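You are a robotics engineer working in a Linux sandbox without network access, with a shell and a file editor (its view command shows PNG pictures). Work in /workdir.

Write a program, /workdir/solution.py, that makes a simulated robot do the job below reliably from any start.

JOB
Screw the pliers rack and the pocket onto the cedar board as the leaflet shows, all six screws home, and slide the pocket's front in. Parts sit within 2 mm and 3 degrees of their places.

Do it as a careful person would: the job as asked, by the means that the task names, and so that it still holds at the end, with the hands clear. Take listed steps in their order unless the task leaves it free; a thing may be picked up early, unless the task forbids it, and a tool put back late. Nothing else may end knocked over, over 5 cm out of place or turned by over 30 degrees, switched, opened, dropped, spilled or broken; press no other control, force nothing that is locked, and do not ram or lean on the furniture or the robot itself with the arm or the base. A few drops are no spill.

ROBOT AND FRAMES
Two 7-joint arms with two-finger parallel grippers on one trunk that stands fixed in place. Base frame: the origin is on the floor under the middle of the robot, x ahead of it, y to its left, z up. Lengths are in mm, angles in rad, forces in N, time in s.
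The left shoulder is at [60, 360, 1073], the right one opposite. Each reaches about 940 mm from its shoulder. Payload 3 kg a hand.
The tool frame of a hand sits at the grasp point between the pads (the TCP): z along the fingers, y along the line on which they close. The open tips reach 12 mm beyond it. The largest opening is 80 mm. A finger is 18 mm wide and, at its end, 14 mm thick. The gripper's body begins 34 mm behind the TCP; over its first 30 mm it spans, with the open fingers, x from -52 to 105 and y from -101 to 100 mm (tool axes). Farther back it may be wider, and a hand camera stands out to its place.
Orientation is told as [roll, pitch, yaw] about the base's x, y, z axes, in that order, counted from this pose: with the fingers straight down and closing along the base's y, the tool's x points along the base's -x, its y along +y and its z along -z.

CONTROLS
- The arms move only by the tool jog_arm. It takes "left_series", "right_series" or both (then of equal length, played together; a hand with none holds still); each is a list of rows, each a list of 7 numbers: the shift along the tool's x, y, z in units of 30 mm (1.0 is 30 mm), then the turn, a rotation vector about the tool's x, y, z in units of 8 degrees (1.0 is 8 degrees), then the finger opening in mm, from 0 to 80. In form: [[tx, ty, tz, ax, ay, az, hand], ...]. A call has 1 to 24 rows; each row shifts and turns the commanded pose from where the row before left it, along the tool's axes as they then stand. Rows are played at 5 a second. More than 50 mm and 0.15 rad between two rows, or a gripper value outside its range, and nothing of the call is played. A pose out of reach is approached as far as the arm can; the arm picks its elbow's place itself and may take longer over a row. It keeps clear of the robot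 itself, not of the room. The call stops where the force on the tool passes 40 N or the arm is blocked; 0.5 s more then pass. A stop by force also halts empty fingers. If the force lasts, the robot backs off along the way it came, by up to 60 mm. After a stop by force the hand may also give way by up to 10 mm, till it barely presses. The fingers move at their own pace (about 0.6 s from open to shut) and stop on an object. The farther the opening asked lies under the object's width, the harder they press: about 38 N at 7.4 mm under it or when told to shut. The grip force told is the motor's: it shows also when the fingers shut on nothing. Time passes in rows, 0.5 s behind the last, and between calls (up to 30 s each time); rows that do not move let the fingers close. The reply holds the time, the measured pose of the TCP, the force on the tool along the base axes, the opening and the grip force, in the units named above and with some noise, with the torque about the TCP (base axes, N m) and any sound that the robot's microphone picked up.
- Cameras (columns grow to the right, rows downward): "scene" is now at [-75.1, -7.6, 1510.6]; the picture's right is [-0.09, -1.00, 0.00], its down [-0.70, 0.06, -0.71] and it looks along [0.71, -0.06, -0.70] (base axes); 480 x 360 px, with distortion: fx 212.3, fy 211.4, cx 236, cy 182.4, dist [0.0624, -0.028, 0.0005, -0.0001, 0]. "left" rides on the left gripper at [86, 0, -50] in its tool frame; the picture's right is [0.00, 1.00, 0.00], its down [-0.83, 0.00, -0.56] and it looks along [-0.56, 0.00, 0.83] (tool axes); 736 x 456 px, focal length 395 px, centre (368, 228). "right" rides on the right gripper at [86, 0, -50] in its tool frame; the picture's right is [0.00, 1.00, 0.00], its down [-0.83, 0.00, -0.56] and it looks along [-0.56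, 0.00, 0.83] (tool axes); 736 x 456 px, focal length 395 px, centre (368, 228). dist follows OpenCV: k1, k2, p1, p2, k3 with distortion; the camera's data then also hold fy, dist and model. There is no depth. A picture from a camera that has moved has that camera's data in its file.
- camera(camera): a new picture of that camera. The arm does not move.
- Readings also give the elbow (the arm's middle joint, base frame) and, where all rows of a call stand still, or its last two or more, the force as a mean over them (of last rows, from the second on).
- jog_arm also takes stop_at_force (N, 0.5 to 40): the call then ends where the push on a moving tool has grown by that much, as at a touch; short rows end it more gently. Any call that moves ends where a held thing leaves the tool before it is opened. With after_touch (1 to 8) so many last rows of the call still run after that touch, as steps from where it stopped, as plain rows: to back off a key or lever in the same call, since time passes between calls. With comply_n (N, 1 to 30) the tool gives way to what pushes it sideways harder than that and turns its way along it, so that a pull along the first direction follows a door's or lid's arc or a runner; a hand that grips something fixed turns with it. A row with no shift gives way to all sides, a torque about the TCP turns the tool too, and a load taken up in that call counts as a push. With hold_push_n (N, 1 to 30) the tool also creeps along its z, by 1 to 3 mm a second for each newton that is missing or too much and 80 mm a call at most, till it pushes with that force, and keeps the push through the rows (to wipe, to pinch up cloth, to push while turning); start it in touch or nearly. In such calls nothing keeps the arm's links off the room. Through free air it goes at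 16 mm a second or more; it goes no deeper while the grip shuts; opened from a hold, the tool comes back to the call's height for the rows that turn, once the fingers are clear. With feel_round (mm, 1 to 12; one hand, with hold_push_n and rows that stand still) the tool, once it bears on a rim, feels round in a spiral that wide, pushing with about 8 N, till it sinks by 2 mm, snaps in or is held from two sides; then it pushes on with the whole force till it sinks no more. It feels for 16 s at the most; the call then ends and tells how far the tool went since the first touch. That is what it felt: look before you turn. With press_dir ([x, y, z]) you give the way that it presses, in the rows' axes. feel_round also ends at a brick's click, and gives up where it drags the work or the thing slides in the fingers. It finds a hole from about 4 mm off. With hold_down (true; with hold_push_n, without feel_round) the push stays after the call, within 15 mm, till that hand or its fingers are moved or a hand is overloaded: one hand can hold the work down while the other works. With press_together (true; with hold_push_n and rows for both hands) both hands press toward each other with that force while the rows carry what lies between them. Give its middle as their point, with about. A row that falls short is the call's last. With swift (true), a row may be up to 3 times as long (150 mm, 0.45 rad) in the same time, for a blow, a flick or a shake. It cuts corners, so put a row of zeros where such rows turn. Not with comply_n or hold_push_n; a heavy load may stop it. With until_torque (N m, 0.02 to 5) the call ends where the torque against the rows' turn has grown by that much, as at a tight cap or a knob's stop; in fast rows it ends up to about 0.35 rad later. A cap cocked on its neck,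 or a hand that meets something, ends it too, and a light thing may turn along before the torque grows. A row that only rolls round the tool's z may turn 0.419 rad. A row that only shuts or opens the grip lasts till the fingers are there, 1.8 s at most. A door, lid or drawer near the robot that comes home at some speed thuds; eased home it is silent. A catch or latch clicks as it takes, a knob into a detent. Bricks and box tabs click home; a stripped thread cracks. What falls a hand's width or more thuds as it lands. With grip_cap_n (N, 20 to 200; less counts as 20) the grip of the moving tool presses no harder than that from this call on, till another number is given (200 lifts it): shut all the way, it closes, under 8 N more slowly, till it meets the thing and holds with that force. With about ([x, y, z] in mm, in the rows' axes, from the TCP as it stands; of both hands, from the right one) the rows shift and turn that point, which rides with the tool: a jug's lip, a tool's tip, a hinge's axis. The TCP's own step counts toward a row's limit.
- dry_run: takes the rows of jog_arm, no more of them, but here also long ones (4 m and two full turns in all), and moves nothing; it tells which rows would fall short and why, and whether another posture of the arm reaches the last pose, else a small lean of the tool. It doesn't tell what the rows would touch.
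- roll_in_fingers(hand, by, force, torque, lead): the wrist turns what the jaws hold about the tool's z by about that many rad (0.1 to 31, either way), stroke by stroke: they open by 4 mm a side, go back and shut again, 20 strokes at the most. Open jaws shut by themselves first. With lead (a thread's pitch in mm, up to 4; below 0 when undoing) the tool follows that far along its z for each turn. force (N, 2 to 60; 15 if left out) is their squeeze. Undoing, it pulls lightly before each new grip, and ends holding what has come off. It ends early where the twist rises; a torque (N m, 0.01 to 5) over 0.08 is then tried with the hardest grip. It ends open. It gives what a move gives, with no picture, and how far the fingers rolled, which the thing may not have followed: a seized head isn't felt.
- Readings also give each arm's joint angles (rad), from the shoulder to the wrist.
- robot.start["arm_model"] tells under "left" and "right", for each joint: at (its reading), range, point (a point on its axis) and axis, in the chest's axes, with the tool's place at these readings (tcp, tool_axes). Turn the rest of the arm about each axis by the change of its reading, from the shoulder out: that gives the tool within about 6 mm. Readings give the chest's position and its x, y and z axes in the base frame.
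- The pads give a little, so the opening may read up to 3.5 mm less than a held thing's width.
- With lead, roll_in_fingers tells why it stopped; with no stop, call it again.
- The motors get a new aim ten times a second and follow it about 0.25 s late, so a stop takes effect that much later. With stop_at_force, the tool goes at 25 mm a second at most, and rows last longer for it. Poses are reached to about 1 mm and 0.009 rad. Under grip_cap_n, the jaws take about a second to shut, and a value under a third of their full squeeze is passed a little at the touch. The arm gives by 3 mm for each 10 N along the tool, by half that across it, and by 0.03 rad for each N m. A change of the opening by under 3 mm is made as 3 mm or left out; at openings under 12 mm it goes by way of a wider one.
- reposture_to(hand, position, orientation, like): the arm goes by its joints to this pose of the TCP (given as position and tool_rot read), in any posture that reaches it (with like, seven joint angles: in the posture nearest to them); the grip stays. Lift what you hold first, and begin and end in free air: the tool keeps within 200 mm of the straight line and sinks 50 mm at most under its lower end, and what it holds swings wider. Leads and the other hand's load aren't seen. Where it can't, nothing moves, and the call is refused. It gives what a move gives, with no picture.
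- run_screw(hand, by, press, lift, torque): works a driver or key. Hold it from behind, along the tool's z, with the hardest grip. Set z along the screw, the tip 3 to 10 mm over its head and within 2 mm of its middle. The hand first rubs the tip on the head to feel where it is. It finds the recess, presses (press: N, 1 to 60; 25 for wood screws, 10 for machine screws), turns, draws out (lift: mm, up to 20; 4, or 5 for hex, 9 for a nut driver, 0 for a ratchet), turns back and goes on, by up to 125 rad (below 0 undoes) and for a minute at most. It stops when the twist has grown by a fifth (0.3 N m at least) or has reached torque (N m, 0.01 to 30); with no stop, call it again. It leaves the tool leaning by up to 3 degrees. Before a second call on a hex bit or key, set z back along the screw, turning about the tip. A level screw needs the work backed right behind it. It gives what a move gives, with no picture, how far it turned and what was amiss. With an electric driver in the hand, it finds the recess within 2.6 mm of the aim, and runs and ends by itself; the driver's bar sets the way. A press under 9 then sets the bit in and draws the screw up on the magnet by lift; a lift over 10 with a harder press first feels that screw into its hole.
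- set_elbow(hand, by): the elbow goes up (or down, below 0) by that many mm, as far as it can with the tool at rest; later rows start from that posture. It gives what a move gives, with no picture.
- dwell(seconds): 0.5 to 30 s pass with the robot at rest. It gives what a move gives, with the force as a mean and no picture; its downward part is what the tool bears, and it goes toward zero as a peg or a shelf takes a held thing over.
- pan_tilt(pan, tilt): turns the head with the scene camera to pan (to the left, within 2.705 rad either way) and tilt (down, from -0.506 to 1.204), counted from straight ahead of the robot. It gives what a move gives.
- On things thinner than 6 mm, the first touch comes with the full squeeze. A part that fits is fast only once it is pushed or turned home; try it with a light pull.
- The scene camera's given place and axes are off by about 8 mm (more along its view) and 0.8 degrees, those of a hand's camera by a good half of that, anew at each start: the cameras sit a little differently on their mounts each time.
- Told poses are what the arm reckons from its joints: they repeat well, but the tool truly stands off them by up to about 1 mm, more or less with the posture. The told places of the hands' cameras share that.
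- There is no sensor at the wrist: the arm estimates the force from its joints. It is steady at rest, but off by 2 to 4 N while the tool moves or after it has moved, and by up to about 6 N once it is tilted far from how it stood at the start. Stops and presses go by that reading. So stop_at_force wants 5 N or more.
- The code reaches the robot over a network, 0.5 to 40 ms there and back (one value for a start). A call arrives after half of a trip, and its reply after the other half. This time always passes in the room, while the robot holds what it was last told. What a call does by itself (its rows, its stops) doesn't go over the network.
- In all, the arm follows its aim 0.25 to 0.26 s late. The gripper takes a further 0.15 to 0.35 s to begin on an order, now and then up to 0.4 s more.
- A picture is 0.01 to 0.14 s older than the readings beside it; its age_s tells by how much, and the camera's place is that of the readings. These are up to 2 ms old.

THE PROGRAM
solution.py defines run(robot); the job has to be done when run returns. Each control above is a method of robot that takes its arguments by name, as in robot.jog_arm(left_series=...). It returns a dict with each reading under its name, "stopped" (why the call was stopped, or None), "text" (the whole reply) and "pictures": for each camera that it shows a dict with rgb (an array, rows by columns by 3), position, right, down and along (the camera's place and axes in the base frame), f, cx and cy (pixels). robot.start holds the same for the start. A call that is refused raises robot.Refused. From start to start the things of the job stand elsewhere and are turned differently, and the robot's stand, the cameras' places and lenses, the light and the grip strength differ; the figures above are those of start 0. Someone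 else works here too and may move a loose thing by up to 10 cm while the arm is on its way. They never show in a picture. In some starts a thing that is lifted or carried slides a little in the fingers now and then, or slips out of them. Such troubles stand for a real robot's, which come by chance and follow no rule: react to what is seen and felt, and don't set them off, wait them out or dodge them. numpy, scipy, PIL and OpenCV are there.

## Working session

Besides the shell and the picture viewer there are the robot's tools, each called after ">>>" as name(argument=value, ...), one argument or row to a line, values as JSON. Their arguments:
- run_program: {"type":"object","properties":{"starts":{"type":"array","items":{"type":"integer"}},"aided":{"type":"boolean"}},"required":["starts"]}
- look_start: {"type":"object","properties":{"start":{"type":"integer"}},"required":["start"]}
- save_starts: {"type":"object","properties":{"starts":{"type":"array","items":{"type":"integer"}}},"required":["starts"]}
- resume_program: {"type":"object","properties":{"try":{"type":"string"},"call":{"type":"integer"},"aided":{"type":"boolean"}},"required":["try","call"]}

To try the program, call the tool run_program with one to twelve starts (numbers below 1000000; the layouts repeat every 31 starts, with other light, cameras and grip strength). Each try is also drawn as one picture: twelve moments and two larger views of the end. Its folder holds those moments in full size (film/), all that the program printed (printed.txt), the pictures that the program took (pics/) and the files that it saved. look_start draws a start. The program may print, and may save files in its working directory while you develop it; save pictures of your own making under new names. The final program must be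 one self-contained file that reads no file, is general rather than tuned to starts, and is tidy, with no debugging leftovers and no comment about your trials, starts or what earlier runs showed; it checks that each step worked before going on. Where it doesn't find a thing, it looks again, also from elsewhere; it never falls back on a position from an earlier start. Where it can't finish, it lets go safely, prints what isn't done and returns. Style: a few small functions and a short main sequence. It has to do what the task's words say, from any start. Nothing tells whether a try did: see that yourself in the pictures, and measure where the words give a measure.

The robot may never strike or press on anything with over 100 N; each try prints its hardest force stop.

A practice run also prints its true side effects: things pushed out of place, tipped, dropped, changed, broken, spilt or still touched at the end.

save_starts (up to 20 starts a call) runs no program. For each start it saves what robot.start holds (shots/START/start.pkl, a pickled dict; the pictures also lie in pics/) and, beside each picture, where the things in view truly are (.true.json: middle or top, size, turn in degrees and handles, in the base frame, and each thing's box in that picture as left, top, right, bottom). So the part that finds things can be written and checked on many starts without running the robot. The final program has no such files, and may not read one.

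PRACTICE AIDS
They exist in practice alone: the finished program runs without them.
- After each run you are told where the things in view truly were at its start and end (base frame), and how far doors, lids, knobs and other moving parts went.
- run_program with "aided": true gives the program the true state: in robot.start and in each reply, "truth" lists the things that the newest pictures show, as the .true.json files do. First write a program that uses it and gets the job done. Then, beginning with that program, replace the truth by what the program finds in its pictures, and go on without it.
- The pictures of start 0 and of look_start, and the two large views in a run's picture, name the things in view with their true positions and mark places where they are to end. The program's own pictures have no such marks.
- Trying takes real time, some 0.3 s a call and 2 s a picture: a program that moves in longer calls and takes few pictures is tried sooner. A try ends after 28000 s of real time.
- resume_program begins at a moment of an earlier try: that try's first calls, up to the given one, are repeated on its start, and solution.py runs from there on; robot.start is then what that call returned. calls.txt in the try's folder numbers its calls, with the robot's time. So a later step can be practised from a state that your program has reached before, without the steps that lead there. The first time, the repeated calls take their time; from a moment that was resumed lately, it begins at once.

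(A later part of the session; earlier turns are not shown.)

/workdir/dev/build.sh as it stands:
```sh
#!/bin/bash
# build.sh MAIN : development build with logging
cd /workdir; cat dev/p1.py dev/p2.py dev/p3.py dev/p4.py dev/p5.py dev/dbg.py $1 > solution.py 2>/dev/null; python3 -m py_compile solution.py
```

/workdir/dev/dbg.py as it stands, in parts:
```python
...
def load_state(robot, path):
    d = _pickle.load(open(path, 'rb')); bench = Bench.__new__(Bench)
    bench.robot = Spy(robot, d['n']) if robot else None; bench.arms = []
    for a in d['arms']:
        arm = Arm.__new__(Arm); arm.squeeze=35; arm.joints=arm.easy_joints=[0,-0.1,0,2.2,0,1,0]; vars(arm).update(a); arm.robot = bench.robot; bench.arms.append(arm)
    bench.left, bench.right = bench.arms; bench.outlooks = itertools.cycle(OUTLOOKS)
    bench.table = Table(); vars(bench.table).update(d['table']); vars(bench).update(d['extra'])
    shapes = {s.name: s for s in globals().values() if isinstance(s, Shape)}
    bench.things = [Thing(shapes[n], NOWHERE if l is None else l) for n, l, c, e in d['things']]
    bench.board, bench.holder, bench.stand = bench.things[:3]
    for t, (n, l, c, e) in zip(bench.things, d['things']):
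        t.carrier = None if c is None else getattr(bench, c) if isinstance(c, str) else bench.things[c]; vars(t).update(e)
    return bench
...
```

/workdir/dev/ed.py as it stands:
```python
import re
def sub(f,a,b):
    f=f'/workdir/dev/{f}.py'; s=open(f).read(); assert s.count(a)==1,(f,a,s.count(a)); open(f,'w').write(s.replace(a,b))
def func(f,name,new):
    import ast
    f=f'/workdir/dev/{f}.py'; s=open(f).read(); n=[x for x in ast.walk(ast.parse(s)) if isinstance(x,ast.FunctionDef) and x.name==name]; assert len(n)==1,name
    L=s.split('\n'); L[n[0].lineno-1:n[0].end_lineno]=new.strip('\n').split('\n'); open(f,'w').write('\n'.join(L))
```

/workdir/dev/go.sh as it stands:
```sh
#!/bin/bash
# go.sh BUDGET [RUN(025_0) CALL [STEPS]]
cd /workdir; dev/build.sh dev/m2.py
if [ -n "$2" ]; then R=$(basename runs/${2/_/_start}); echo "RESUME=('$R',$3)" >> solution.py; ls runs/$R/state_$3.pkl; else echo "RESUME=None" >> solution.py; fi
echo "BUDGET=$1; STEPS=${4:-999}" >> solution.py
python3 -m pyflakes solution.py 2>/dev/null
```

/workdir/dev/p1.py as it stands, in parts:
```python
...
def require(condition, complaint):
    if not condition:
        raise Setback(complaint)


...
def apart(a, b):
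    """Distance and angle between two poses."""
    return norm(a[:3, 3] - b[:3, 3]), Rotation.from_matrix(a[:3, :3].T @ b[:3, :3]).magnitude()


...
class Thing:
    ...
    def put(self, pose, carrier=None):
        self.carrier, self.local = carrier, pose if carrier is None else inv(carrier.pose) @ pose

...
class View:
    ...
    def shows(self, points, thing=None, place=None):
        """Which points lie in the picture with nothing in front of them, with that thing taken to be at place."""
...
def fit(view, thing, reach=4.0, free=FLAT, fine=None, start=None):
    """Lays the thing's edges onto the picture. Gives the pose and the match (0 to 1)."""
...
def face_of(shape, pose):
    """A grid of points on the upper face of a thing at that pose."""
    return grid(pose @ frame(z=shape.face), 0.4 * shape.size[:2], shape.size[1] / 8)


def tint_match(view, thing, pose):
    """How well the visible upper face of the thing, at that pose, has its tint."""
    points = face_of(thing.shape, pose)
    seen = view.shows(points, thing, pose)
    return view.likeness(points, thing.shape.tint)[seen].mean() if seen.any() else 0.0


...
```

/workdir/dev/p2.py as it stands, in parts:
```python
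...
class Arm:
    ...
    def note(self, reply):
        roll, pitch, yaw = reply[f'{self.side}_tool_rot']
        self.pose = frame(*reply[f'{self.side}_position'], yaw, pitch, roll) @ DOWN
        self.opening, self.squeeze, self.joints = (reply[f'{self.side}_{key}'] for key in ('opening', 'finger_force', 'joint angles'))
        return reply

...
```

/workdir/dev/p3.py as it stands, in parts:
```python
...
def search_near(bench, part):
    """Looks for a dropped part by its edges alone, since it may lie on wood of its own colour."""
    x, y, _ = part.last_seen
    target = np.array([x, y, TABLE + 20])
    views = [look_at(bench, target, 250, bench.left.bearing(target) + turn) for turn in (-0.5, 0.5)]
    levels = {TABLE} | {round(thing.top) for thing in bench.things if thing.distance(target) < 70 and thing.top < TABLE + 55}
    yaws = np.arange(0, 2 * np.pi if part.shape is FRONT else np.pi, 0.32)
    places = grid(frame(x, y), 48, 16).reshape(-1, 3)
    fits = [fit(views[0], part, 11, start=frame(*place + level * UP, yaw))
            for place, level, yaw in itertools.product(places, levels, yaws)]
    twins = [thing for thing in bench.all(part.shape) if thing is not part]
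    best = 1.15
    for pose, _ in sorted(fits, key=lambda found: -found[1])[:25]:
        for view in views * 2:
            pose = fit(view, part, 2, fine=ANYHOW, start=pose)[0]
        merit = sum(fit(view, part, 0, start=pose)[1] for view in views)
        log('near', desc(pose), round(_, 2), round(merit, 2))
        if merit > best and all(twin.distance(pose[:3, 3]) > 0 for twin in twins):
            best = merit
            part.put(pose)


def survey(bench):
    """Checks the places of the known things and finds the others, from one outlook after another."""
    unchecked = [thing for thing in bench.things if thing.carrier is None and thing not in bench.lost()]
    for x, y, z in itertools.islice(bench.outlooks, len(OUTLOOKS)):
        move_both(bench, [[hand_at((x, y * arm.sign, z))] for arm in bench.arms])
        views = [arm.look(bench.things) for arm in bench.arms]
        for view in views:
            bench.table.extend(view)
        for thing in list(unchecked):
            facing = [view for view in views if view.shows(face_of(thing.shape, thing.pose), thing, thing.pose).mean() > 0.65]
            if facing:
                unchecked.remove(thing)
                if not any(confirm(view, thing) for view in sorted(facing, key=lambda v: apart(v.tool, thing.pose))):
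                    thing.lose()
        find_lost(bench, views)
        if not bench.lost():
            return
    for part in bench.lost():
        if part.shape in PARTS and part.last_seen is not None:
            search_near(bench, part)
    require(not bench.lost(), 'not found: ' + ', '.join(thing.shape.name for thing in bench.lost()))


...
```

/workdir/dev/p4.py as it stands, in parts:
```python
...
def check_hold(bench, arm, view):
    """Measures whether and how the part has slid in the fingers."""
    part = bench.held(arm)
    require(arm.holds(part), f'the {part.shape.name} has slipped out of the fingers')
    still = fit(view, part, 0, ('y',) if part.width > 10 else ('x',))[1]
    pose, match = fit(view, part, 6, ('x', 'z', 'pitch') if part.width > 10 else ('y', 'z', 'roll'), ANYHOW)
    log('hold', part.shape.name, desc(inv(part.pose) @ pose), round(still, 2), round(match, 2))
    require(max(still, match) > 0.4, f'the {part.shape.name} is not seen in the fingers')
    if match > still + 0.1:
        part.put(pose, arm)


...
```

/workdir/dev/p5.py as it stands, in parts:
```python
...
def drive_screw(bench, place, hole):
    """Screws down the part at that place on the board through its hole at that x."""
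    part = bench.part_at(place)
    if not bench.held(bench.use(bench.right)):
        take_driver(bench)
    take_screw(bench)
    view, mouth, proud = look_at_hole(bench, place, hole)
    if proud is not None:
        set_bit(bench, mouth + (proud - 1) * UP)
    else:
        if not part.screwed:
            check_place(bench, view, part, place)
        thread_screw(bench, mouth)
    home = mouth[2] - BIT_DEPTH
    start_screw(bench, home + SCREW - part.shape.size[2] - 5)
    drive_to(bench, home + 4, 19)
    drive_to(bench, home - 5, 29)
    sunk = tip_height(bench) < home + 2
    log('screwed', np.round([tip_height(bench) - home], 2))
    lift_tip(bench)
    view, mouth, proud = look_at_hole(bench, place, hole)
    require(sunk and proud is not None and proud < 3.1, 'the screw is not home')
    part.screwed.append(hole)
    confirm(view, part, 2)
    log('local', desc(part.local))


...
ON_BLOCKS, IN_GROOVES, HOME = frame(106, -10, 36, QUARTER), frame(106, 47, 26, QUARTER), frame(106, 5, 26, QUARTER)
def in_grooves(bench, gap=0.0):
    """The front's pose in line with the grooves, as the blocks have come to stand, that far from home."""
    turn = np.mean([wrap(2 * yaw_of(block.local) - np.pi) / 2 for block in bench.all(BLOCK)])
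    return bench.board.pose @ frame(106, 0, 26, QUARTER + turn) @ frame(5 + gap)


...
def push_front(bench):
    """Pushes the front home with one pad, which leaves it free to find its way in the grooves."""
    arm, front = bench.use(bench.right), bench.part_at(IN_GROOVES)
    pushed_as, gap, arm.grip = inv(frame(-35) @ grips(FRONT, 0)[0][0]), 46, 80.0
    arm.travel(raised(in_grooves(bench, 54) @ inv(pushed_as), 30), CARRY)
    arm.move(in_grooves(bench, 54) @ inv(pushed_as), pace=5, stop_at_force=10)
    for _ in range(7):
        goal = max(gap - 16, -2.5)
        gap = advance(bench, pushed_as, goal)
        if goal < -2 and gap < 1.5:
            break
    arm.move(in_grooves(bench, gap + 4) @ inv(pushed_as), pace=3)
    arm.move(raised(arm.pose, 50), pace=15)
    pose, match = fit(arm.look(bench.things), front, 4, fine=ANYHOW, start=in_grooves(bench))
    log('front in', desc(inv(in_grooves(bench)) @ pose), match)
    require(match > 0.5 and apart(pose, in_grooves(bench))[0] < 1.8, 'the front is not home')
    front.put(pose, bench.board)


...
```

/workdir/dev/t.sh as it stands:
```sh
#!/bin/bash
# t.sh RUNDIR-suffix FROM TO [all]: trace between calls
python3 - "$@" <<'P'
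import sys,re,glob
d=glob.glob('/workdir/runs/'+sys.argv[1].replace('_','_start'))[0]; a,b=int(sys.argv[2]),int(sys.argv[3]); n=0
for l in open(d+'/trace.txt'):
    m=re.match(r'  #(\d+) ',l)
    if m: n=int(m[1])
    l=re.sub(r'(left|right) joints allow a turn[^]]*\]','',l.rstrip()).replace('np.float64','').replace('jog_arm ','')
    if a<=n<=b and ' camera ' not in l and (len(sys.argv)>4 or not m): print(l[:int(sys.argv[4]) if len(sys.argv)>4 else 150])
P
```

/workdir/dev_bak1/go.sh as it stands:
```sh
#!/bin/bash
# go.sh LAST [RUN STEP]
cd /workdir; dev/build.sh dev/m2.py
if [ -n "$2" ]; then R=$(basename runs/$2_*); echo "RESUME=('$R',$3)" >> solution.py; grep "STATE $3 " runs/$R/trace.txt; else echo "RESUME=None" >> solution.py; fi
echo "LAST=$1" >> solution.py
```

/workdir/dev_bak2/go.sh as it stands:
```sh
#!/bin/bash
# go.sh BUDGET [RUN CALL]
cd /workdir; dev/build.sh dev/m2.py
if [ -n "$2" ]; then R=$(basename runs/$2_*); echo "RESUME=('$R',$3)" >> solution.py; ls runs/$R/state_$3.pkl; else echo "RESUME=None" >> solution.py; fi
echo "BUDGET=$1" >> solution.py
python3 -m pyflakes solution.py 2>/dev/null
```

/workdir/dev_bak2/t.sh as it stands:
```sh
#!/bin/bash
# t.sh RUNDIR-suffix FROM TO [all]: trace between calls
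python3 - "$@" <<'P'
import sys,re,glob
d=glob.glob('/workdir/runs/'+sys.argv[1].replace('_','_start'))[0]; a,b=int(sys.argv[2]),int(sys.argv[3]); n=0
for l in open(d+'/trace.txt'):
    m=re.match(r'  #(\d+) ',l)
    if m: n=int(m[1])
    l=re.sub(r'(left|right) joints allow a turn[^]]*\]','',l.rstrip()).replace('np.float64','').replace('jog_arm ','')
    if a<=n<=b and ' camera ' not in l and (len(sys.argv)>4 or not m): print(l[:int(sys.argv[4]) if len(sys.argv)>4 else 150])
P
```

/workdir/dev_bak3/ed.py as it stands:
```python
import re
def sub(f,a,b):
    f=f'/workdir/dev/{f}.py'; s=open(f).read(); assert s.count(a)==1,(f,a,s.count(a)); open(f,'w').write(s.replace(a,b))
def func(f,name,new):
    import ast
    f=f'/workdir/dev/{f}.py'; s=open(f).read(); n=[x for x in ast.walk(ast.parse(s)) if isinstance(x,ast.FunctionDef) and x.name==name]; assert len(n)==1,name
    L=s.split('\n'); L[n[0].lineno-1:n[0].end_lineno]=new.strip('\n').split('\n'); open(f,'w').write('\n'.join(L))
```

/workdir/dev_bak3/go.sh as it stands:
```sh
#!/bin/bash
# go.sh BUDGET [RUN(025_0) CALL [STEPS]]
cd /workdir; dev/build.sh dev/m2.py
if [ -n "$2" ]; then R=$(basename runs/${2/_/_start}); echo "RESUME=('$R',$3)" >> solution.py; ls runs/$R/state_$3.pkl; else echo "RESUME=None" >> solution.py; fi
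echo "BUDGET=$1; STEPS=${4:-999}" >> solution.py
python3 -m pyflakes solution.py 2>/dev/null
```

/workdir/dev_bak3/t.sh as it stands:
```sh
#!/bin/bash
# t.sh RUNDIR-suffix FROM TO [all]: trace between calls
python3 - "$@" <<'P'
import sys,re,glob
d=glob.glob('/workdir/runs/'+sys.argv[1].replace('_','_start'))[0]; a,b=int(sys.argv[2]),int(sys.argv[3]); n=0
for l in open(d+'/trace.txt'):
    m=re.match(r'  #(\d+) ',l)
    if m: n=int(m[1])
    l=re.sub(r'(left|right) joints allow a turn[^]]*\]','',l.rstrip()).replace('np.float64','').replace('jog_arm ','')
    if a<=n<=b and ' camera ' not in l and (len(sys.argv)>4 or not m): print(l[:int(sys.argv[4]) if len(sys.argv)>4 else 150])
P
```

>>> resume_program(
  try="028_start0",
  call=499,
)

```text
start 0: the program ran to its end; ended at 933 s after 77 calls; force stops 1, the hardest at 40 N; side effects: none; picture: runs/032_start0/film.png
truly, at the start (base frame, mm): cedar board middle [776.0, -88.0, 749.0], turned -78.0 degrees; walnut spacer middle [646.0, 144.0, 750.0], turned -168.0 degrees; walnut spacer middle [652.0, 246.0, 750.0], turned -154.0 degrees; pliers bar middle [597.0, -123.0, 747.0], turned -110.0 degrees; grooved cherry block middle [914.0, 144.0, 750.0], turned 165.0 degrees; grooved cherry block middle [764.0, 198.0, 750.0], turned 14.0 degrees; pocket front middle [833.0, 323.0, 750.0], turned -112.0 degrees; wood screw middle [745.0, -325.0, 761.0], turned -78.0 degrees; wood screw middle [751.0, -355.0, 761.0], turned -78.0 degrees; wood screw middle [757.0, -384.0, 761.0], turned -78.0 degrees; wood screw middle [774.0, -319.0, 761.0], turned -78.0 degrees; wood screw middle [780.0, -348.0, 761.0], turned -78.0 degrees; wood screw middle [786.0, -378.0, 761.0], turned -78.0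 degrees; screw stand middle [765.0, -352.0, 754.0], turned -78.0 degrees; electric cross screwdriver middle [900.0, -391.0, 899.0], turned -95.0 degrees
truly, at the end (base frame, mm): cedar board middle [636.0, 5.0, 749.0], turned -79.0 degrees; walnut spacer middle [635.0, 10.0, 766.0], turned -170.0 degrees; walnut spacer middle [609.0, 148.0, 766.0], turned -169.0 degrees; pliers bar middle [603.0, 75.0, 783.0], turned -79.0 degrees; grooved cherry block middle [649.0, -60.0, 766.0], turned -170.0 degrees; grooved cherry block middle [664.0, -139.0, 766.0], turned 10.0 degrees; pocket front middle [661.0, -98.0, 775.0], turned -79.0 degrees; wood screw middle [629.0, 151.0, 760.0], turned 143.0 degrees; wood screw middle [590.0, 144.0, 774.0], turned 6.0 degrees; wood screw middle [655.0, 14.0, 760.0], turned -166.0 degrees; wood screw middle [616.0, 6.0, 774.0], turned -68.0 degrees; wood screw middle [663.0, -139.0, 760.0], turned -179.0 degrees; electric cross screwdriver middle [900.0, -388.0, 899.0], turned -95.0 degrees; screw stand middle [757.0, -352.0, 754.0], turned -78.0 degrees; cross screwdriver middle [894.0, -474.0, 841.0], turned -95.0 degrees; way bar (green end pushed in: it drives in; red: o middle [896.0, -389.0, 848.0], slid to 5.0 (shut -5.0, open 5.0)
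truly, parts that move: electric cross screwdriver shaft turns from 0 (shut) to 360 (open) degrees: 0 at the start, -31123.8 to 0 on the way, -31123.8 at the end; way bar (green end pushed in: it drives in; red: o slides from -5 (shut) to 5 (open) mm: 5 at the start, 5 to 5 on the way, 5 at the end
Trying to push the front home: the front is not home.
Trying to push the front home: the front is not home.
Trying to push the front home: the front is not home.
Not done: push the front home
```

```bash
cd /workdir; sed -i "s/elif l.startswith('advance'): .*/elif l.startswith('advance'): o+=' A'+str(eval(l[l.index('['):])[:3]).replace(' ','')/" dev/sum.py; dev/t.sh 032_0 499 548 200 | sed 's/stops so far.*//; s/ T\[[^]]*\]//' | cut -c1-150 | grep -v "^confirm"
```

```text
  #500 {'left': 18} t=827.8 | [561.0, 451.0, 1079.9] [-0.002, 0.0, -0.002] F[-1.8, 2.3, 2.2] o74.5 g0.1 J[0.3, -0.1, -0.5, 2.2, -0.1, 1.1, -0.1]  
  #501 {'right': 17} t=831.8 | [687.5, -94.1, 840.9] [0.002, -0.003, 1.81] F[-1.8, -1.3, -0.1] o80.0 g0.1 J[0.1, 0.7, 0.3, 1.7, -0.3, 0.8, -1.3]  
  #503 {'right': 4} t=833.7 | [686.3, -93.9, 840.8] [-0.005, 0.007, 1.801] F[-1.4, -1.3, -1.4] o33.5 g0.1 J[0.2, 0.7, 0.3, 1.7, -0.3, 0.8, -1.2]  
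  #505 {'right': 4} t=835.1 | [687.3, -93.6, 821.2] [0.005, 0.004, 1.792] F[-2.5, 0.3, -0.2] o33.5 g0.0 J[0.2, 0.8, 0.3, 1.7, -0.3, 0.8, -1.2]  
   settle [ 0.28 -0.75 -0.33] 0.36
  #506 {'right': 4} t=836.5 | [687.9, -93.8, 820.9] [0.004, 0.004, 1.792] F[-2.0, -0.3, -0.9] o33.5 g0.1 J[0.2, 0.8, 0.3, 1.7, -0.3, 0.8, -1.2]  
   settle [-0.32 -0.55 -0.03] 0.36
  #507 {'right': 4} t=837.8 | [687.8, -94.7, 802.1] [0.001, -0.004, 1.801] F[-0.6, -0.4, 0.4] o33.5 g0.1 J[0.2, 0.8, 0.3, 1.6, -0.3, 0.7, -1.2]  
  #508 {'right': 5, 'stop_at_force': 15} t=839.3 | [687.6, -94.9, 795.5] [-0.007, -0.002, 1.81] F[-0.8, 0.5, 0.3] o33.5 g0.1 J[0.2, 0.8, 0.3, 1.7, -0.
  #509 {'right': 4} t=841.1 | [687.6, -94.9, 795.5] [-0.007, -0.002, 1.81] F[-0.7, 0.5, 0.3] o9.0 g37.6 J[0.2, 0.8, 0.3, 1.7, -0.3, 0.7, -1.2]  
grasp [0.3, -0.6, 0.0, 0.27, 0.0, 0.0] [0.3, 0.5, 0.4, -0.28, 0.31, -0.23] 0.84
  #511 {'right': 6} t=842.9 | [687.6, -94.0, 835.3] [-0.007, -0.002, 1.81] F[-2.2, 2.4, -0.2] o9.0 g38.1 J[0.1, 0.7, 0.3, 1.7, -0.3, 0.8, -1.2]  
  #512 {'right': 4} t=844.2 | [765.3, -78.1, 810.7] [-0.005, 0.0, 1.789] F[-2.2, 0.3, -0.1] o9.0 g37.8 J[0.2, 1.0, 0.3, 1.2, -0.3, 1.0, -1.3]  
hold pocket front [-0.9, 0.9, -1.2, 0.77, 0.88, -0.45] 0.8 0.89
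  #514 {'right': 4} t=845.6 | [760.6, -73.3, 785.8] [-0.003, 0.001, 1.887] F[-1.2, 0.0, -0.8] o9.0 g37.8 J[0.2, 1.1, 0.3, 1.2, -0.3, 0.9, -1.4]  
   settle [ 0.1  -0.91 -0.3 ] 0.46
  #515 {'right': 4} t=847.0 | [760.5, -73.4, 785.7] [-0.003, 0.001, 1.887] F[-1.4, -0.9, 0.0] o9.0 g38.1 J[0.2, 1.1, 0.3, 1.2, -0.3, 0.9, -1.4]  
   settle [ 0.2  -0.81 -0.2 ] 0.46
  #516 {'right': 4} t=848.3 | [760.8, -74.3, 785.4] [-0.003, 0.001, 1.887] F[-1.8, -1.2, 0.2] o9.0 g38.6 J[0.2, 1.1, 0.3, 1.2, -0.3, 0.9, -1.4]  
   settle [-0.1   0.09  0.1 ] 0.46
  #517 {'right': 23, 'stop_at_force': 12} t=853.5 | [745.2, -80.4, 785.3] [-0.005, -0.005, 1.798] F[-0.8, -0.3, -0.5] o9.0 g38.0 J[0.2, 1.0, 0.3, 1.3,
board [-1.5, 0.0, 0.0, -0.59, 0.0, 0.0] 0.58
advance [46.4, 0.1, -0.3, 0.88, 0.02, 0.06]
  #519 {'right': 4, 'stop_at_force': 12} t=855.0 | [739.4, -81.8, 785.8] [-0.007, -0.003, 1.782] F[-0.2, -1.8, -0.6] o9.0 g38.0 J[0.2, 1.0, 0.3, 1.4, 
board [-0.0, -0.8, 0.0, 0.12, 0.0, 0.0] 0.67
advance [41.0, 0.3, 0.2, -0.16, -0.09, -0.05]
  #521 {'right': 3} t=856.6 | [739.2, -81.3, 785.8] [-0.007, -0.003, 1.782] F[-1.0, -0.2, -0.3] o19.1 g0.0 J[0.2, 1.0, 0.3, 1.4, -0.3, 0.8, -1.3]  
  #522 {'right': 5} t=858.2 | [738.6, -81.5, 835.6] [-0.007, -0.003, 1.782] F[-1.5, 0.5, -0.6] o19.1 g0.0 J[0.2, 0.9, 0.3, 1.4, -0.3, 0.9, -1.3]  
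STATE 522
=== STEP push the front home
  #523 {'right': 4} t=860.5 | [719.1, -86.4, 816.4] [0.002, -0.005, 1.782] F[-1.3, 0.6, 2.2] o79.6 g0.1 J[0.2, 0.9, 0.3, 1.5, -0.3, 0.8, -1.2]  
  #524 {'right': 8, 'stop_at_force': 10} t=862.7 | [717.7, -86.4, 785.1] [-0.003, 0.005, 1.782] F[-0.4, -0.4, 0.0] o79.6 g0.0 J[0.2, 0.9, 0.3, 1.5, -0
  #525 {'right': 9, 'stop_at_force': 12} t=865.0 | [694.9, -90.7, 785.6] [-0.002, -0.002, 1.777] F[-1.6, 0.8, -0.4] o79.6 g0.1 J[0.2, 0.8, 0.3, 1.6, -
board [0.4, 0.0, 0.0, 0.02, 0.0, 0.0] 0.74
advance [30.2, 0.7, -0.3, -0.18, -0.11, 0.11]
  #527 {'right': 7, 'stop_at_force': 12} t=867.1 | [679.3, -94.5, 786.5] [-0.002, -0.002, 1.775] F[0.3, -0.1, -0.8] o79.6 g0.0 J[0.2, 0.8, 0.3, 1.7, -
board [0.2, -0.5, 0.0, 0.04, 0.0, 0.0] 0.76
advance [14.5, 0.4, 0.6, -0.34, -0.11, 0.11]
  #529 {'right': 7, 'stop_at_force': 12} t=869.2 | [663.3, -97.5, 785.7] [0.0, 0.007, 1.784] F[-0.5, 0.7, 1.7] o80.0 g0.1 J[0.2, 0.8, 0.3, 1.8, -0.3, 
board [-0.1, -1.5, 0.0, -0.37, 0.0, 0.0] 0.75
advance [0.3, 0.6, -0.2, 0.54, 0.0, -0.4]
  #531 {'right': 2, 'stop_at_force': 12} t=870.3 | [660.9, -98.3, 785.9] [0.009, 0.004, 1.777] F[-2.1, 0.0, 0.0] o80.0 g0.8 J[0.2, 0.8, 0.3, 1.8, -0.3
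board [0.1, -1.5, 0.0, -0.5, 0.0, 0.0] 0.68
advance [0.1, 0.5, -0.0, 0.64, 0.52, -0.23]
  #533 {'right': 3} t=871.5 | [664.7, -97.7, 786.1] [-0.002, -0.002, 1.768] F[-2.6, -1.5, -0.6] o79.6 g0.0 J[0.2, 0.8, 0.3, 1.8, -0.3, 0.7, -1.2]  
  #534 {'right': 5} t=873.1 | [663.8, -97.8, 835.2] [-0.002, -0.002, 1.766] F[-0.7, -0.8, 0.3] o79.6 g0.0 J[0.1, 0.7, 0.3, 1.8, -0.3, 0.7, -1.2]  
front in [0.2, 1.6, -1.7, 1.02, 2.07, 0.16] 0.8556701030927835
PRINT Trying to push the front home: the front is not home.
STATE 535
=== STEP get ready
  #536 {'left': 3} t=874.5 | [561.0, 450.7, 1079.9] [-0.002, 0.002, -0.002] F[-3.5, 2.4, 1.5] o80.0 g0.1 J[0.3, -0.1, -0.5, 2.2, -0.1, 1.1, -0.1]  
  #537 {'left': 5} t=876.0 | [561.9, 450.8, 1130.2] [-0.002, 0.0, -0.002] F[-0.5, 0.8, -0.8] o80.0 g0.1 J[0.4, -0.2, -0.5, 2.1, -0.1, 1.2, -0.1]  
  #538 {'right': 5} t=877.6 | [663.7, -97.4, 885.5] [-0.004, -0.002, 1.766] F[-0.4, 1.3, -1.5] o79.6 g0.1 J[0.1, 0.6, 0.3, 1.8, -0.2, 0.8, -1.2]  
  #539 {'left': 15, 'right': 15} t=881.1 | [499.5, 219.4, 1098.9] [0.002, 0.0, 0.0] F[-1.1, 0.0, 2.7] o80.0 g0.1 J[0.5, -0.3, -0.2, 2.3, -0.1, 1.1, 0.
STATE 541
=== STEP push the front home
  #542 {'left': 9} t=883.7 | [559.4, 450.3, 1080.1] [0.002, 0.002, 0.0] F[-2.1, 2.8, 3.4] o80.0 g0.1 J[0.4, -0.1, -0.5, 2.2, -0.1, 1.1, -0.1]  
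  #543 {'right': 17} t=887.6 | [715.1, -89.2, 816.4] [-0.002, 0.005, 1.76] F[-2.4, 0.6, -2.3] o79.6 g0.1 J[0.1, 0.8, 0.3, 1.5, -0.3, 0.8, -1.2]  
  #544 {'right': 8, 'stop_at_force': 10} t=889.8 | [713.4, -88.2, 785.6] [-0.004, -0.004, 1.766] F[-0.5, 0.3, -0.8] o79.6 g0.1 J[0.2, 0.9, 0.3, 1.5, -
  #545 {'right': 9, 'stop_at_force': 12} t=892.1 | [689.1, -93.0, 785.4] [0.006, 0.002, 1.767] F[-1.8, -0.3, -1.5] o79.6 g0.1 J[0.1, 0.8, 0.3, 1.6, -0
board [0.1, 0.2, 0.0, 0.11, 0.0, 0.0] 0.59
advance [28.5, 0.2, -0.5, -0.04, 0.34, -0.11]
  #547 {'right': 7, 'stop_at_force': 12} t=894.2 | [672.8, -95.5, 786.5] [-0.004, 0.004, 1.766] F[0.3, -0.2, -0.6] o79.6 g0.2 J[0.1, 0.8, 0.3, 1.7, -0
board [0.1, 0.2, 0.0, -0.11, 0.0, 0.0] 0.74
advance [12.2, 1.0, 0.7, 0.01, -0.23, -0.23]
```

View /workdir/runs/032_start0/film.png

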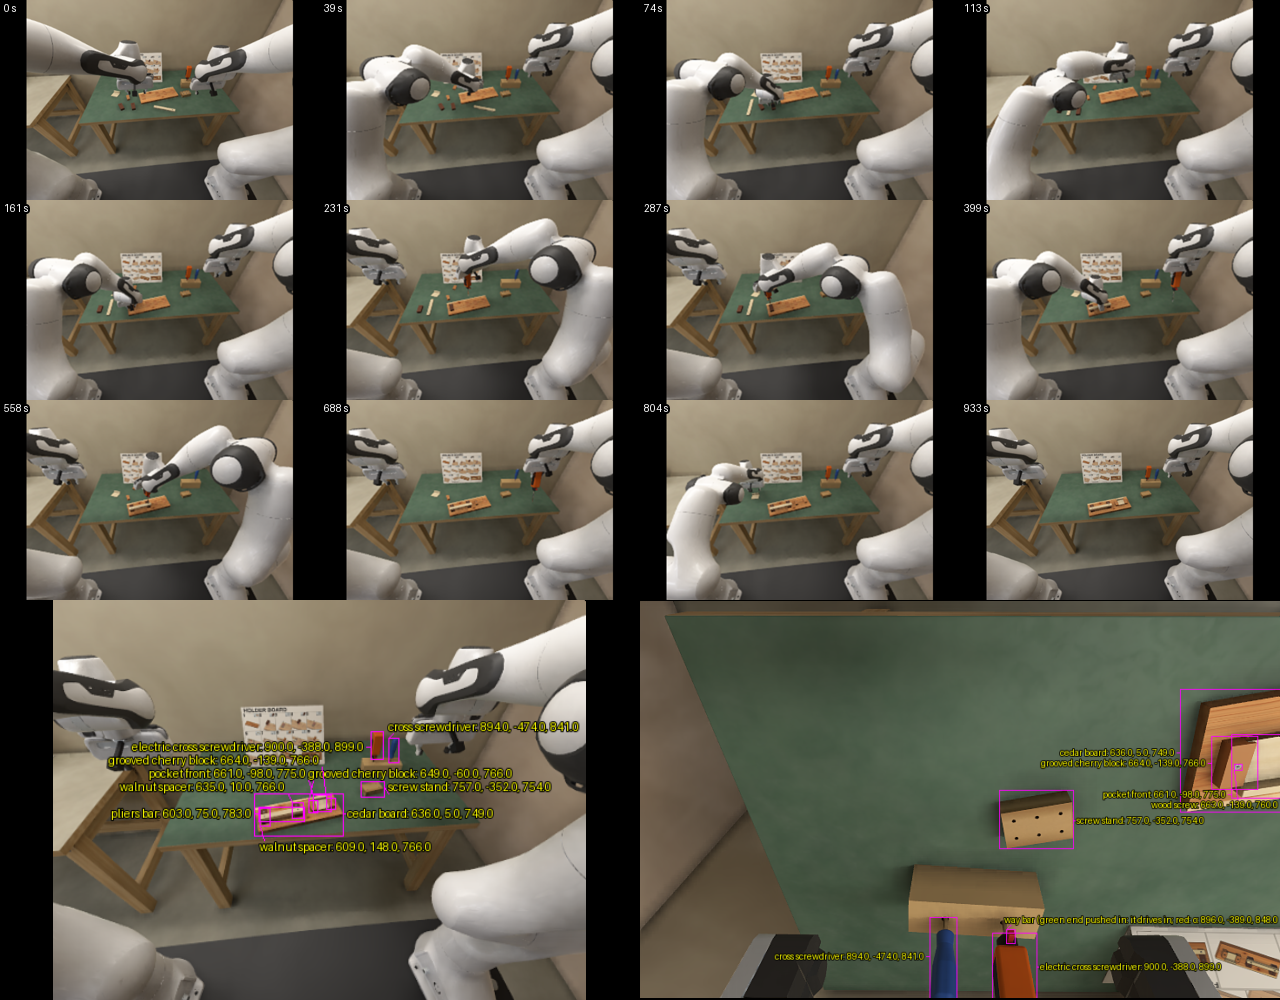

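```bash
cd /workdir/dev; python3 - <<'E'
from ed import *
sub('p5',"""    require(match > 0.5 and apart(pose, in_grooves(bench))[0] < 1.8, 'the front is not home')
    front.put(pose, bench.board)
""","""    short, aside, above = np.abs((inv(in_grooves(bench)) @ pose)[:3, 3])
    require(match > 0.5 and short < 1.5 and max(aside, above) < 3.5, 'the front is not home')
    front.put(bench.board.pose @ HOME, bench.board)
""")
sub('p4',"if match > still + 0.1:","if match > still + 0.15:")
sub('dbg',"vars(t).update(e)","vars(t).update(e); t.screwed=t.screwed or []")
E
./go.sh 4 028_5 84 6
```

```text
runs/028_start5/state_84.pkl
```

>>> resume_program(
  try="028_start5",
  call=84,
)

```text
start 5: the program ran to its end; ended at 388 s after 163 calls; force stops 0; side effects: hb tools power is still touched; picture: runs/033_start5/film.png
truly, at the start (base frame, mm): cedar board middle [765.0, -72.0, 749.0], turned -92.0 degrees; walnut spacer middle [611.0, 148.0, 750.0], turned 164.0 degrees; walnut spacer middle [685.0, 261.0, 750.0], turned 166.0 degrees; pliers bar middle [641.0, -93.0, 747.0], turned -83.0 degrees; grooved cherry block middle [888.0, 138.0, 750.0], turned 160.0 degrees; grooved cherry block middle [736.0, 188.0, 750.0], turned 39.0 degrees; pocket front middle [791.0, 333.0, 750.0], turned -45.0 degrees; wood screw middle [588.0, -250.0, 761.0], turned -84.0 degrees; wood screw middle [591.0, -280.0, 761.0], turned -84.0 degrees; wood screw middle [594.0, -310.0, 761.0], turned -84.0 degrees; wood screw middle [618.0, -247.0, 761.0], turned -84.0 degrees; wood screw middle [621.0, -277.0, 761.0], turned -84.0 degrees; wood screw middle [624.0, -307.0, 761.0], turned -84.0 degrees; electric cross screwdriver middle [752.0, -381.0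, 899.0], turned -72.0 degrees; screw stand middle [606.0, -279.0, 754.0], turned -84.0 degrees; way bar (green end pushed in: it drives in; red: o middle [747.0, -383.0, 848.0], slid to 5.0 (shut -5.0, open 5.0)
truly, at the end (base frame, mm): cedar board middle [675.0, 4.0, 749.0], turned -94.0 degrees; walnut spacer middle [675.0, 9.0, 766.0], turned 176.0 degrees; walnut spacer middle [685.0, 149.0, 766.0], turned 176.0 degrees; pliers bar middle [660.0, 420.0, 747.0], turned 0.0 degrees; grooved cherry block middle [888.0, 138.0, 750.0], turned 160.0 degrees; grooved cherry block middle [581.0, 258.0, 750.0], turned 0.0 degrees; pocket front middle [791.0, 333.0, 750.0], turned -45.0 degrees; wood screw middle [704.0, 147.0, 760.0], turned -172.0 degrees; wood screw middle [695.0, 7.0, 760.0], turned 159.0 degrees; electric cross screwdriver middle [677.0, -159.0, 996.0], turned -60.0 degrees; way bar (green end pushed in: it drives in; red: o middle [672.0, -162.0, 946.0], slid to 5.0 (shut -5.0, open 5.0); electric cross screwdriver shaft middle [676.0, -160.0, 892.0], turned to -3926.9 degrees (shut 0.0, open 360.0); screw stand middle [603.0, -278.0, 754.0], turned -82.0 degrees; cross screwdriver middle [778.0, -461.0, 841.0], turned -72.0 degrees; holder board leaflet middle [995.0, -166.0, 873.0], turned -99.0 degrees; tool block middle [765.0, -421.0, 775.0], turned -72.0 degrees
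truly, parts that move: way bar (green end pushed in: it drives in; red: o slides from -5 (shut) to 5 (open) mm: 5 at the start, 5 to 5 on the way, 5 at the end; electric cross screwdriver shaft turns from 0 (shut) to 360 (open) degrees: 0 at the start, -3926.9 to 0 on the way, -3926.9 at the end
Trying to place the left spacer: the spacer is not where it was seen.
Not done: place the bar
```

```bash
cd /workdir; python3 dev/sum.py 033 | cut -c1-250; grep -E "^(slide|head )" runs/033_start5/trace.txt | cut -c1-200; dev/go.sh 4 025_13 448 2
```

```text
##### 033_start5
84 place left spacer: !!the spacer is not where it was seen.
90 get ready:
97 place left spacer: park M[0.48 0.38 0.9]
145 screw left spacer: tilt0.30 P[1.1 0.1 2.7] <rests -1.4,-0.6>7.6 <13 -0.9,-0.>7.2 5.7 4.8 3.8 <19 0.6,1.>1.9 0.1 <29 3.,3.>-1.8 -1.8 =[1.17]
184 place right spacer: M[0.92 0.59 0.95] M[0.62 0.48 0.91]
217 screw right spacer: P[1.2 -0.1 2.6] <rests -1.4,-0.2>7.8 <13 -0.9,-0.6>6.3 5. 4.1 3.7 <19 -0.8,-0.2>1.8 0. <29 1.8,1.2>-1.9 -1.9 =[1.1]
247 !!place the bar
slide [757.2, 206.4, 740.0, 1.45, 0.0, 0.0] [20.0, -0.0, -0.0, 0.0, 0.0, 0.0] [757.2, 206.4, 775.0, 167.57, 0.0, 180.0]
head 0.02 6.75
head 0.5 2.25
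head 0.04 7.5
head 0.54 1.75
runs/025_start13/state_448.pkl
```

>>> resume_program(
  try="025_start13",
  call=448,
)

```text
start 13: the program ran to its end; ended at 693 s after 28 calls; force stops 1, the hardest at 40 N; side effects: hb tools power is still touched; picture: runs/034_start13/film.png
truly, at the start (base frame, mm): cedar board middle [822.0, -126.0, 749.0], turned -89.0 degrees; walnut spacer middle [651.0, 109.0, 750.0], turned 164.0 degrees; walnut spacer middle [703.0, 217.0, 750.0], turned 162.0 degrees; pliers bar middle [622.0, -44.0, 747.0], turned -118.0 degrees; grooved cherry block middle [870.0, 91.0, 750.0], turned 168.0 degrees; grooved cherry block middle [746.0, 112.0, 750.0], turned -23.0 degrees; pocket front middle [847.0, 261.0, 750.0], turned -121.0 degrees; wood screw middle [555.0, -335.0, 761.0], turned -72.0 degrees; wood screw middle [564.0, -364.0, 761.0], turned -73.0 degrees; wood screw middle [573.0, -392.0, 761.0], turned -73.0 degrees; wood screw middle [584.0, -326.0, 761.0], turned -72.0 degrees; wood screw middle [593.0, -355.0, 761.0], turned -72.0 degrees; wood screw middle [602.0, -383.0, 761.0], turned -72.0 degrees; screw stand middle [578.0, -359.0, 754.0], turned -72.0 degrees
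truly, at the end (base frame, mm): cedar board middle [661.0, 4.0, 749.0], turned -89.0 degrees; walnut spacer middle [660.0, 149.0, 766.0], turned -180.0 degrees; walnut spacer middle [661.0, 9.0, 766.0], turned 180.0 degrees; pliers bar middle [641.0, 79.0, 783.0], turned -89.0 degrees; grooved cherry block middle [660.0, -53.0, 769.0], turned -179.0 degrees; grooved cherry block middle [760.0, 439.0, 750.0], turned 0.0 degrees; pocket front middle [847.0, 261.0, 750.0], turned -121.0 degrees; wood screw middle [679.0, 149.0, 760.0], turned -46.0 degrees; wood screw middle [640.0, 149.0, 776.0], turned -31.0 degrees; wood screw middle [572.0, -392.0, 761.0], turned -73.0 degrees; wood screw middle [600.0, -384.0, 761.0], turned -73.0 degrees; electric cross screwdriver middle [543.0, -450.0, 1039.0], turned -90.0 degrees; way bar (green end pushed in: it drives in; red: o middle [521.0, -450.0, 993.0], slid to 5.0 (shut -5.0, open 5.0); electric cross screwdriver shaft middle [507.0, -450.0, 942.0], turned to -10829.0 degrees (shut 0.0, open 360.0); screw stand middle [577.0, -359.0, 754.0], turned -73.0 degrees; cross screwdriver middle [900.0, -503.0, 841.0], turned -95.0 degrees
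truly, parts that move: electric cross screwdriver shaft turns from 0 (shut) to 360 (open) degrees: 0 at the start, -10829 to 0 on the way, -10829 at the end; way bar (green end pushed in: it drives in; red: o slides from -5 (shut) to 5 (open) mm: 5 at the start, 5 to 5 on the way, 5 at the end
Trying to get ready: the grooved block has slipped out of the fingers.
Not done: place the left block
```

```bash
cd /workdir; grep -E "^(near|found|PRINT|STATE)" runs/034_start13/trace.txt | cut -c1-120 | head -20; ls -la --time-style=full-iso runs/034_start13/state* | cut -c30-; dev/go.sh 4 034_13 476 4
```

```text
STATE 448
PRINT Trying to get ready: the grooved block has slipped out of the fingers.
STATE 456
near [609.2, 185.1, 756.5, 8.16, -5.9, 8.17] 0.57 0.63
near [612.5, 177.6, 750.8, -178.68, 3.68, 1.69] 0.56 0.98
near [612.5, 177.5, 750.8, -178.68, 3.68, 2.42] 0.54 1.02
near [641.8, 181.4, 757.0, 1.27, -1.43, -3.15] 0.52 0.82
near [610.3, 177.4, 752.6, 2.57, -0.87, -10.09] 0.52 0.88
near [639.8, 179.9, 757.6, 179.87, 3.7, -2.05] 0.52 0.93
near [641.4, 181.5, 757.3, 1.11, -1.18, -2.77] 0.51 0.81
near [622.8, 169.5, 740.3, 1.06, -1.49, -5.75] 0.5 1.75
near [609.5, 177.9, 753.9, 2.98, -0.82, -9.66] 0.49 0.91
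near [619.4, 179.3, 742.2, 6.41, -3.73, -7.02] 0.47 0.73
near [610.5, 177.7, 752.3, 2.8, -1.15, -9.41] 0.47 0.91
near [596.5, 176.5, 752.1, 91.07, -0.09, -4.85] 0.46 0.93
near [609.2, 184.5, 756.4, 8.38, -5.62, 7.51] 0.46 0.64
near [619.5, 179.3, 742.1, 6.48, -4.01, -6.93] 0.45 0.72
near [595.9, 177.6, 753.0, 92.49, -2.1, -4.98] 0.45 0.9
near [612.4, 176.3, 758.6, 137.19, -0.32, -0.79] 0.45 0.67
near [629.4, 175.7, 758.9, 138.07, -2.75, 8.03] 0.45 0.7
 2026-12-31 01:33:24.812012982 +0000 runs/034_start13/state_448.pkl
 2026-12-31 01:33:39.427544736 +0000 runs/034_start13/state_456.pkl
 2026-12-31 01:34:51.609103714 +0000 runs/034_start13/state_476.pkl
runs/034_start13/state_476.pkl
```

```bash
cd /workdir/dev; python3 - <<'E'
from ed import *
sub('p3',"""        merit = sum(fit(view, part, 0, start=pose)[1] for view in views)
""","""        merit = sum(fit(view, part, 0, start=pose)[1] * view.shows(face_of(part.shape, pose), part, pose).mean()
                    for view in views)
""")
sub('p3',"""    for pose, _ in sorted(fits, key=lambda found: -found[1])[:25]:
""","""    for pose, _ in sorted(fits, key=lambda found: -found[1] * share_shown(views[0], part, found[0]))[:25]:
""")
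sub('p3',"""        merit = sum(fit(view, part, 0, start=pose)[1] * view.shows(face_of(part.shape, pose), part, pose).mean()
                    for view in views)
""","""        merit = sum(fit(view, part, 0, start=pose)[1] * share_shown(view, part, pose) for view in views)
""")
sub('p3',"view.shows(face_of(thing.shape, thing.pose), thing, thing.pose).mean() > 0.65","share_shown(view, thing, thing.pose) > 0.65")
sub('p1',"def tint_match(view, thing, pose):",'''def share_shown(view, thing, pose):
    return view.shows(face_of(thing.shape, pose), thing, pose).mean()


def tint_match(view, thing, pose):''')
sub('p5',"proud < 3.1","proud < 4")
sub('dbg',"bench.arms.append(arm)","bench.arms.append(arm)\n        if robot and arm.side+'_position' in robot.start: arm.note(robot.start)")
E
./go.sh 4 025_13 448 3
```

```text
runs/025_start13/state_448.pkl
```

>>> resume_program(
  try="025_start13",
  call=448,
)

```text
start 13: the program ran to its end; ended at 756 s after 64 calls; force stops 0; side effects: hb tools power is still touched; picture: runs/035_start13/film.png
truly, at the start (base frame, mm): cedar board middle [822.0, -126.0, 749.0], turned -89.0 degrees; walnut spacer middle [651.0, 109.0, 750.0], turned 164.0 degrees; walnut spacer middle [703.0, 217.0, 750.0], turned 162.0 degrees; pliers bar middle [622.0, -44.0, 747.0], turned -118.0 degrees; grooved cherry block middle [870.0, 91.0, 750.0], turned 168.0 degrees; grooved cherry block middle [746.0, 112.0, 750.0], turned -23.0 degrees; pocket front middle [847.0, 261.0, 750.0], turned -121.0 degrees; wood screw middle [555.0, -335.0, 761.0], turned -72.0 degrees; wood screw middle [564.0, -364.0, 761.0], turned -73.0 degrees; wood screw middle [573.0, -392.0, 761.0], turned -73.0 degrees; wood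 screw middle [584.0, -326.0, 761.0], turned -72.0 degrees; wood screw middle [593.0, -355.0, 761.0], turned -72.0 degrees; wood screw middle [602.0, -383.0, 761.0], turned -72.0 degrees; screw stand middle [578.0, -359.0, 754.0], turned -72.0 degrees
truly, at the end (base frame, mm): cedar board middle [660.0, 3.0, 749.0], turned -89.0 degrees; walnut spacer middle [659.0, 148.0, 766.0], turned -180.0 degrees; walnut spacer middle [661.0, 8.0, 766.0], turned 180.0 degrees; pliers bar middle [640.0, 78.0, 783.0], turned -89.0 degrees; grooved cherry block middle [661.0, -63.0, 766.0], turned 179.0 degrees; grooved cherry block middle [760.0, 439.0, 750.0], turned 0.0 degrees; pocket front middle [847.0, 261.0, 750.0], turned -121.0 degrees; wood screw middle [679.0, 148.0, 760.0], turned -47.0 degrees; wood screw middle [639.0, 148.0, 776.0], turned -31.0 degrees; wood screw middle [661.0, -63.0, 760.0], turned 31.0 degrees; wood screw middle [680.0, 9.0, 760.0], turned -174.0 degrees; wood screw middle [640.0, 8.0, 775.0], turned 99.0 degrees; electric cross screwdriver middle [622.0, -231.0, 996.0], turned -64.0 degrees; way bar (green end pushed in: it drives in; red: o middle [617.0, -233.0, 946.0], slid to 5.0 (shut -5.0, open 5.0); electric cross screwdriver shaft middle [621.0, -231.0, 892.0], turned to -12961.1 degrees (shut 0.0, open 360.0); screw stand middle [577.0, -359.0, 754.0], turned -73.0 degrees
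truly, parts that move: way bar (green end pushed in: it drives in; red: o slides from -5 (shut) to 5 (open) mm: 5 at the start, 5 to 5 on the way, 5 at the end; electric cross screwdriver shaft turns from 0 (shut) to 360 (open) degrees: -10829 at the start, -12961.1 to -10829 on the way, -12961.1 at the end
Not done: place the right block
```

```bash
cd /workdir; dev/go.sh 7
```

```text
(no output)
```

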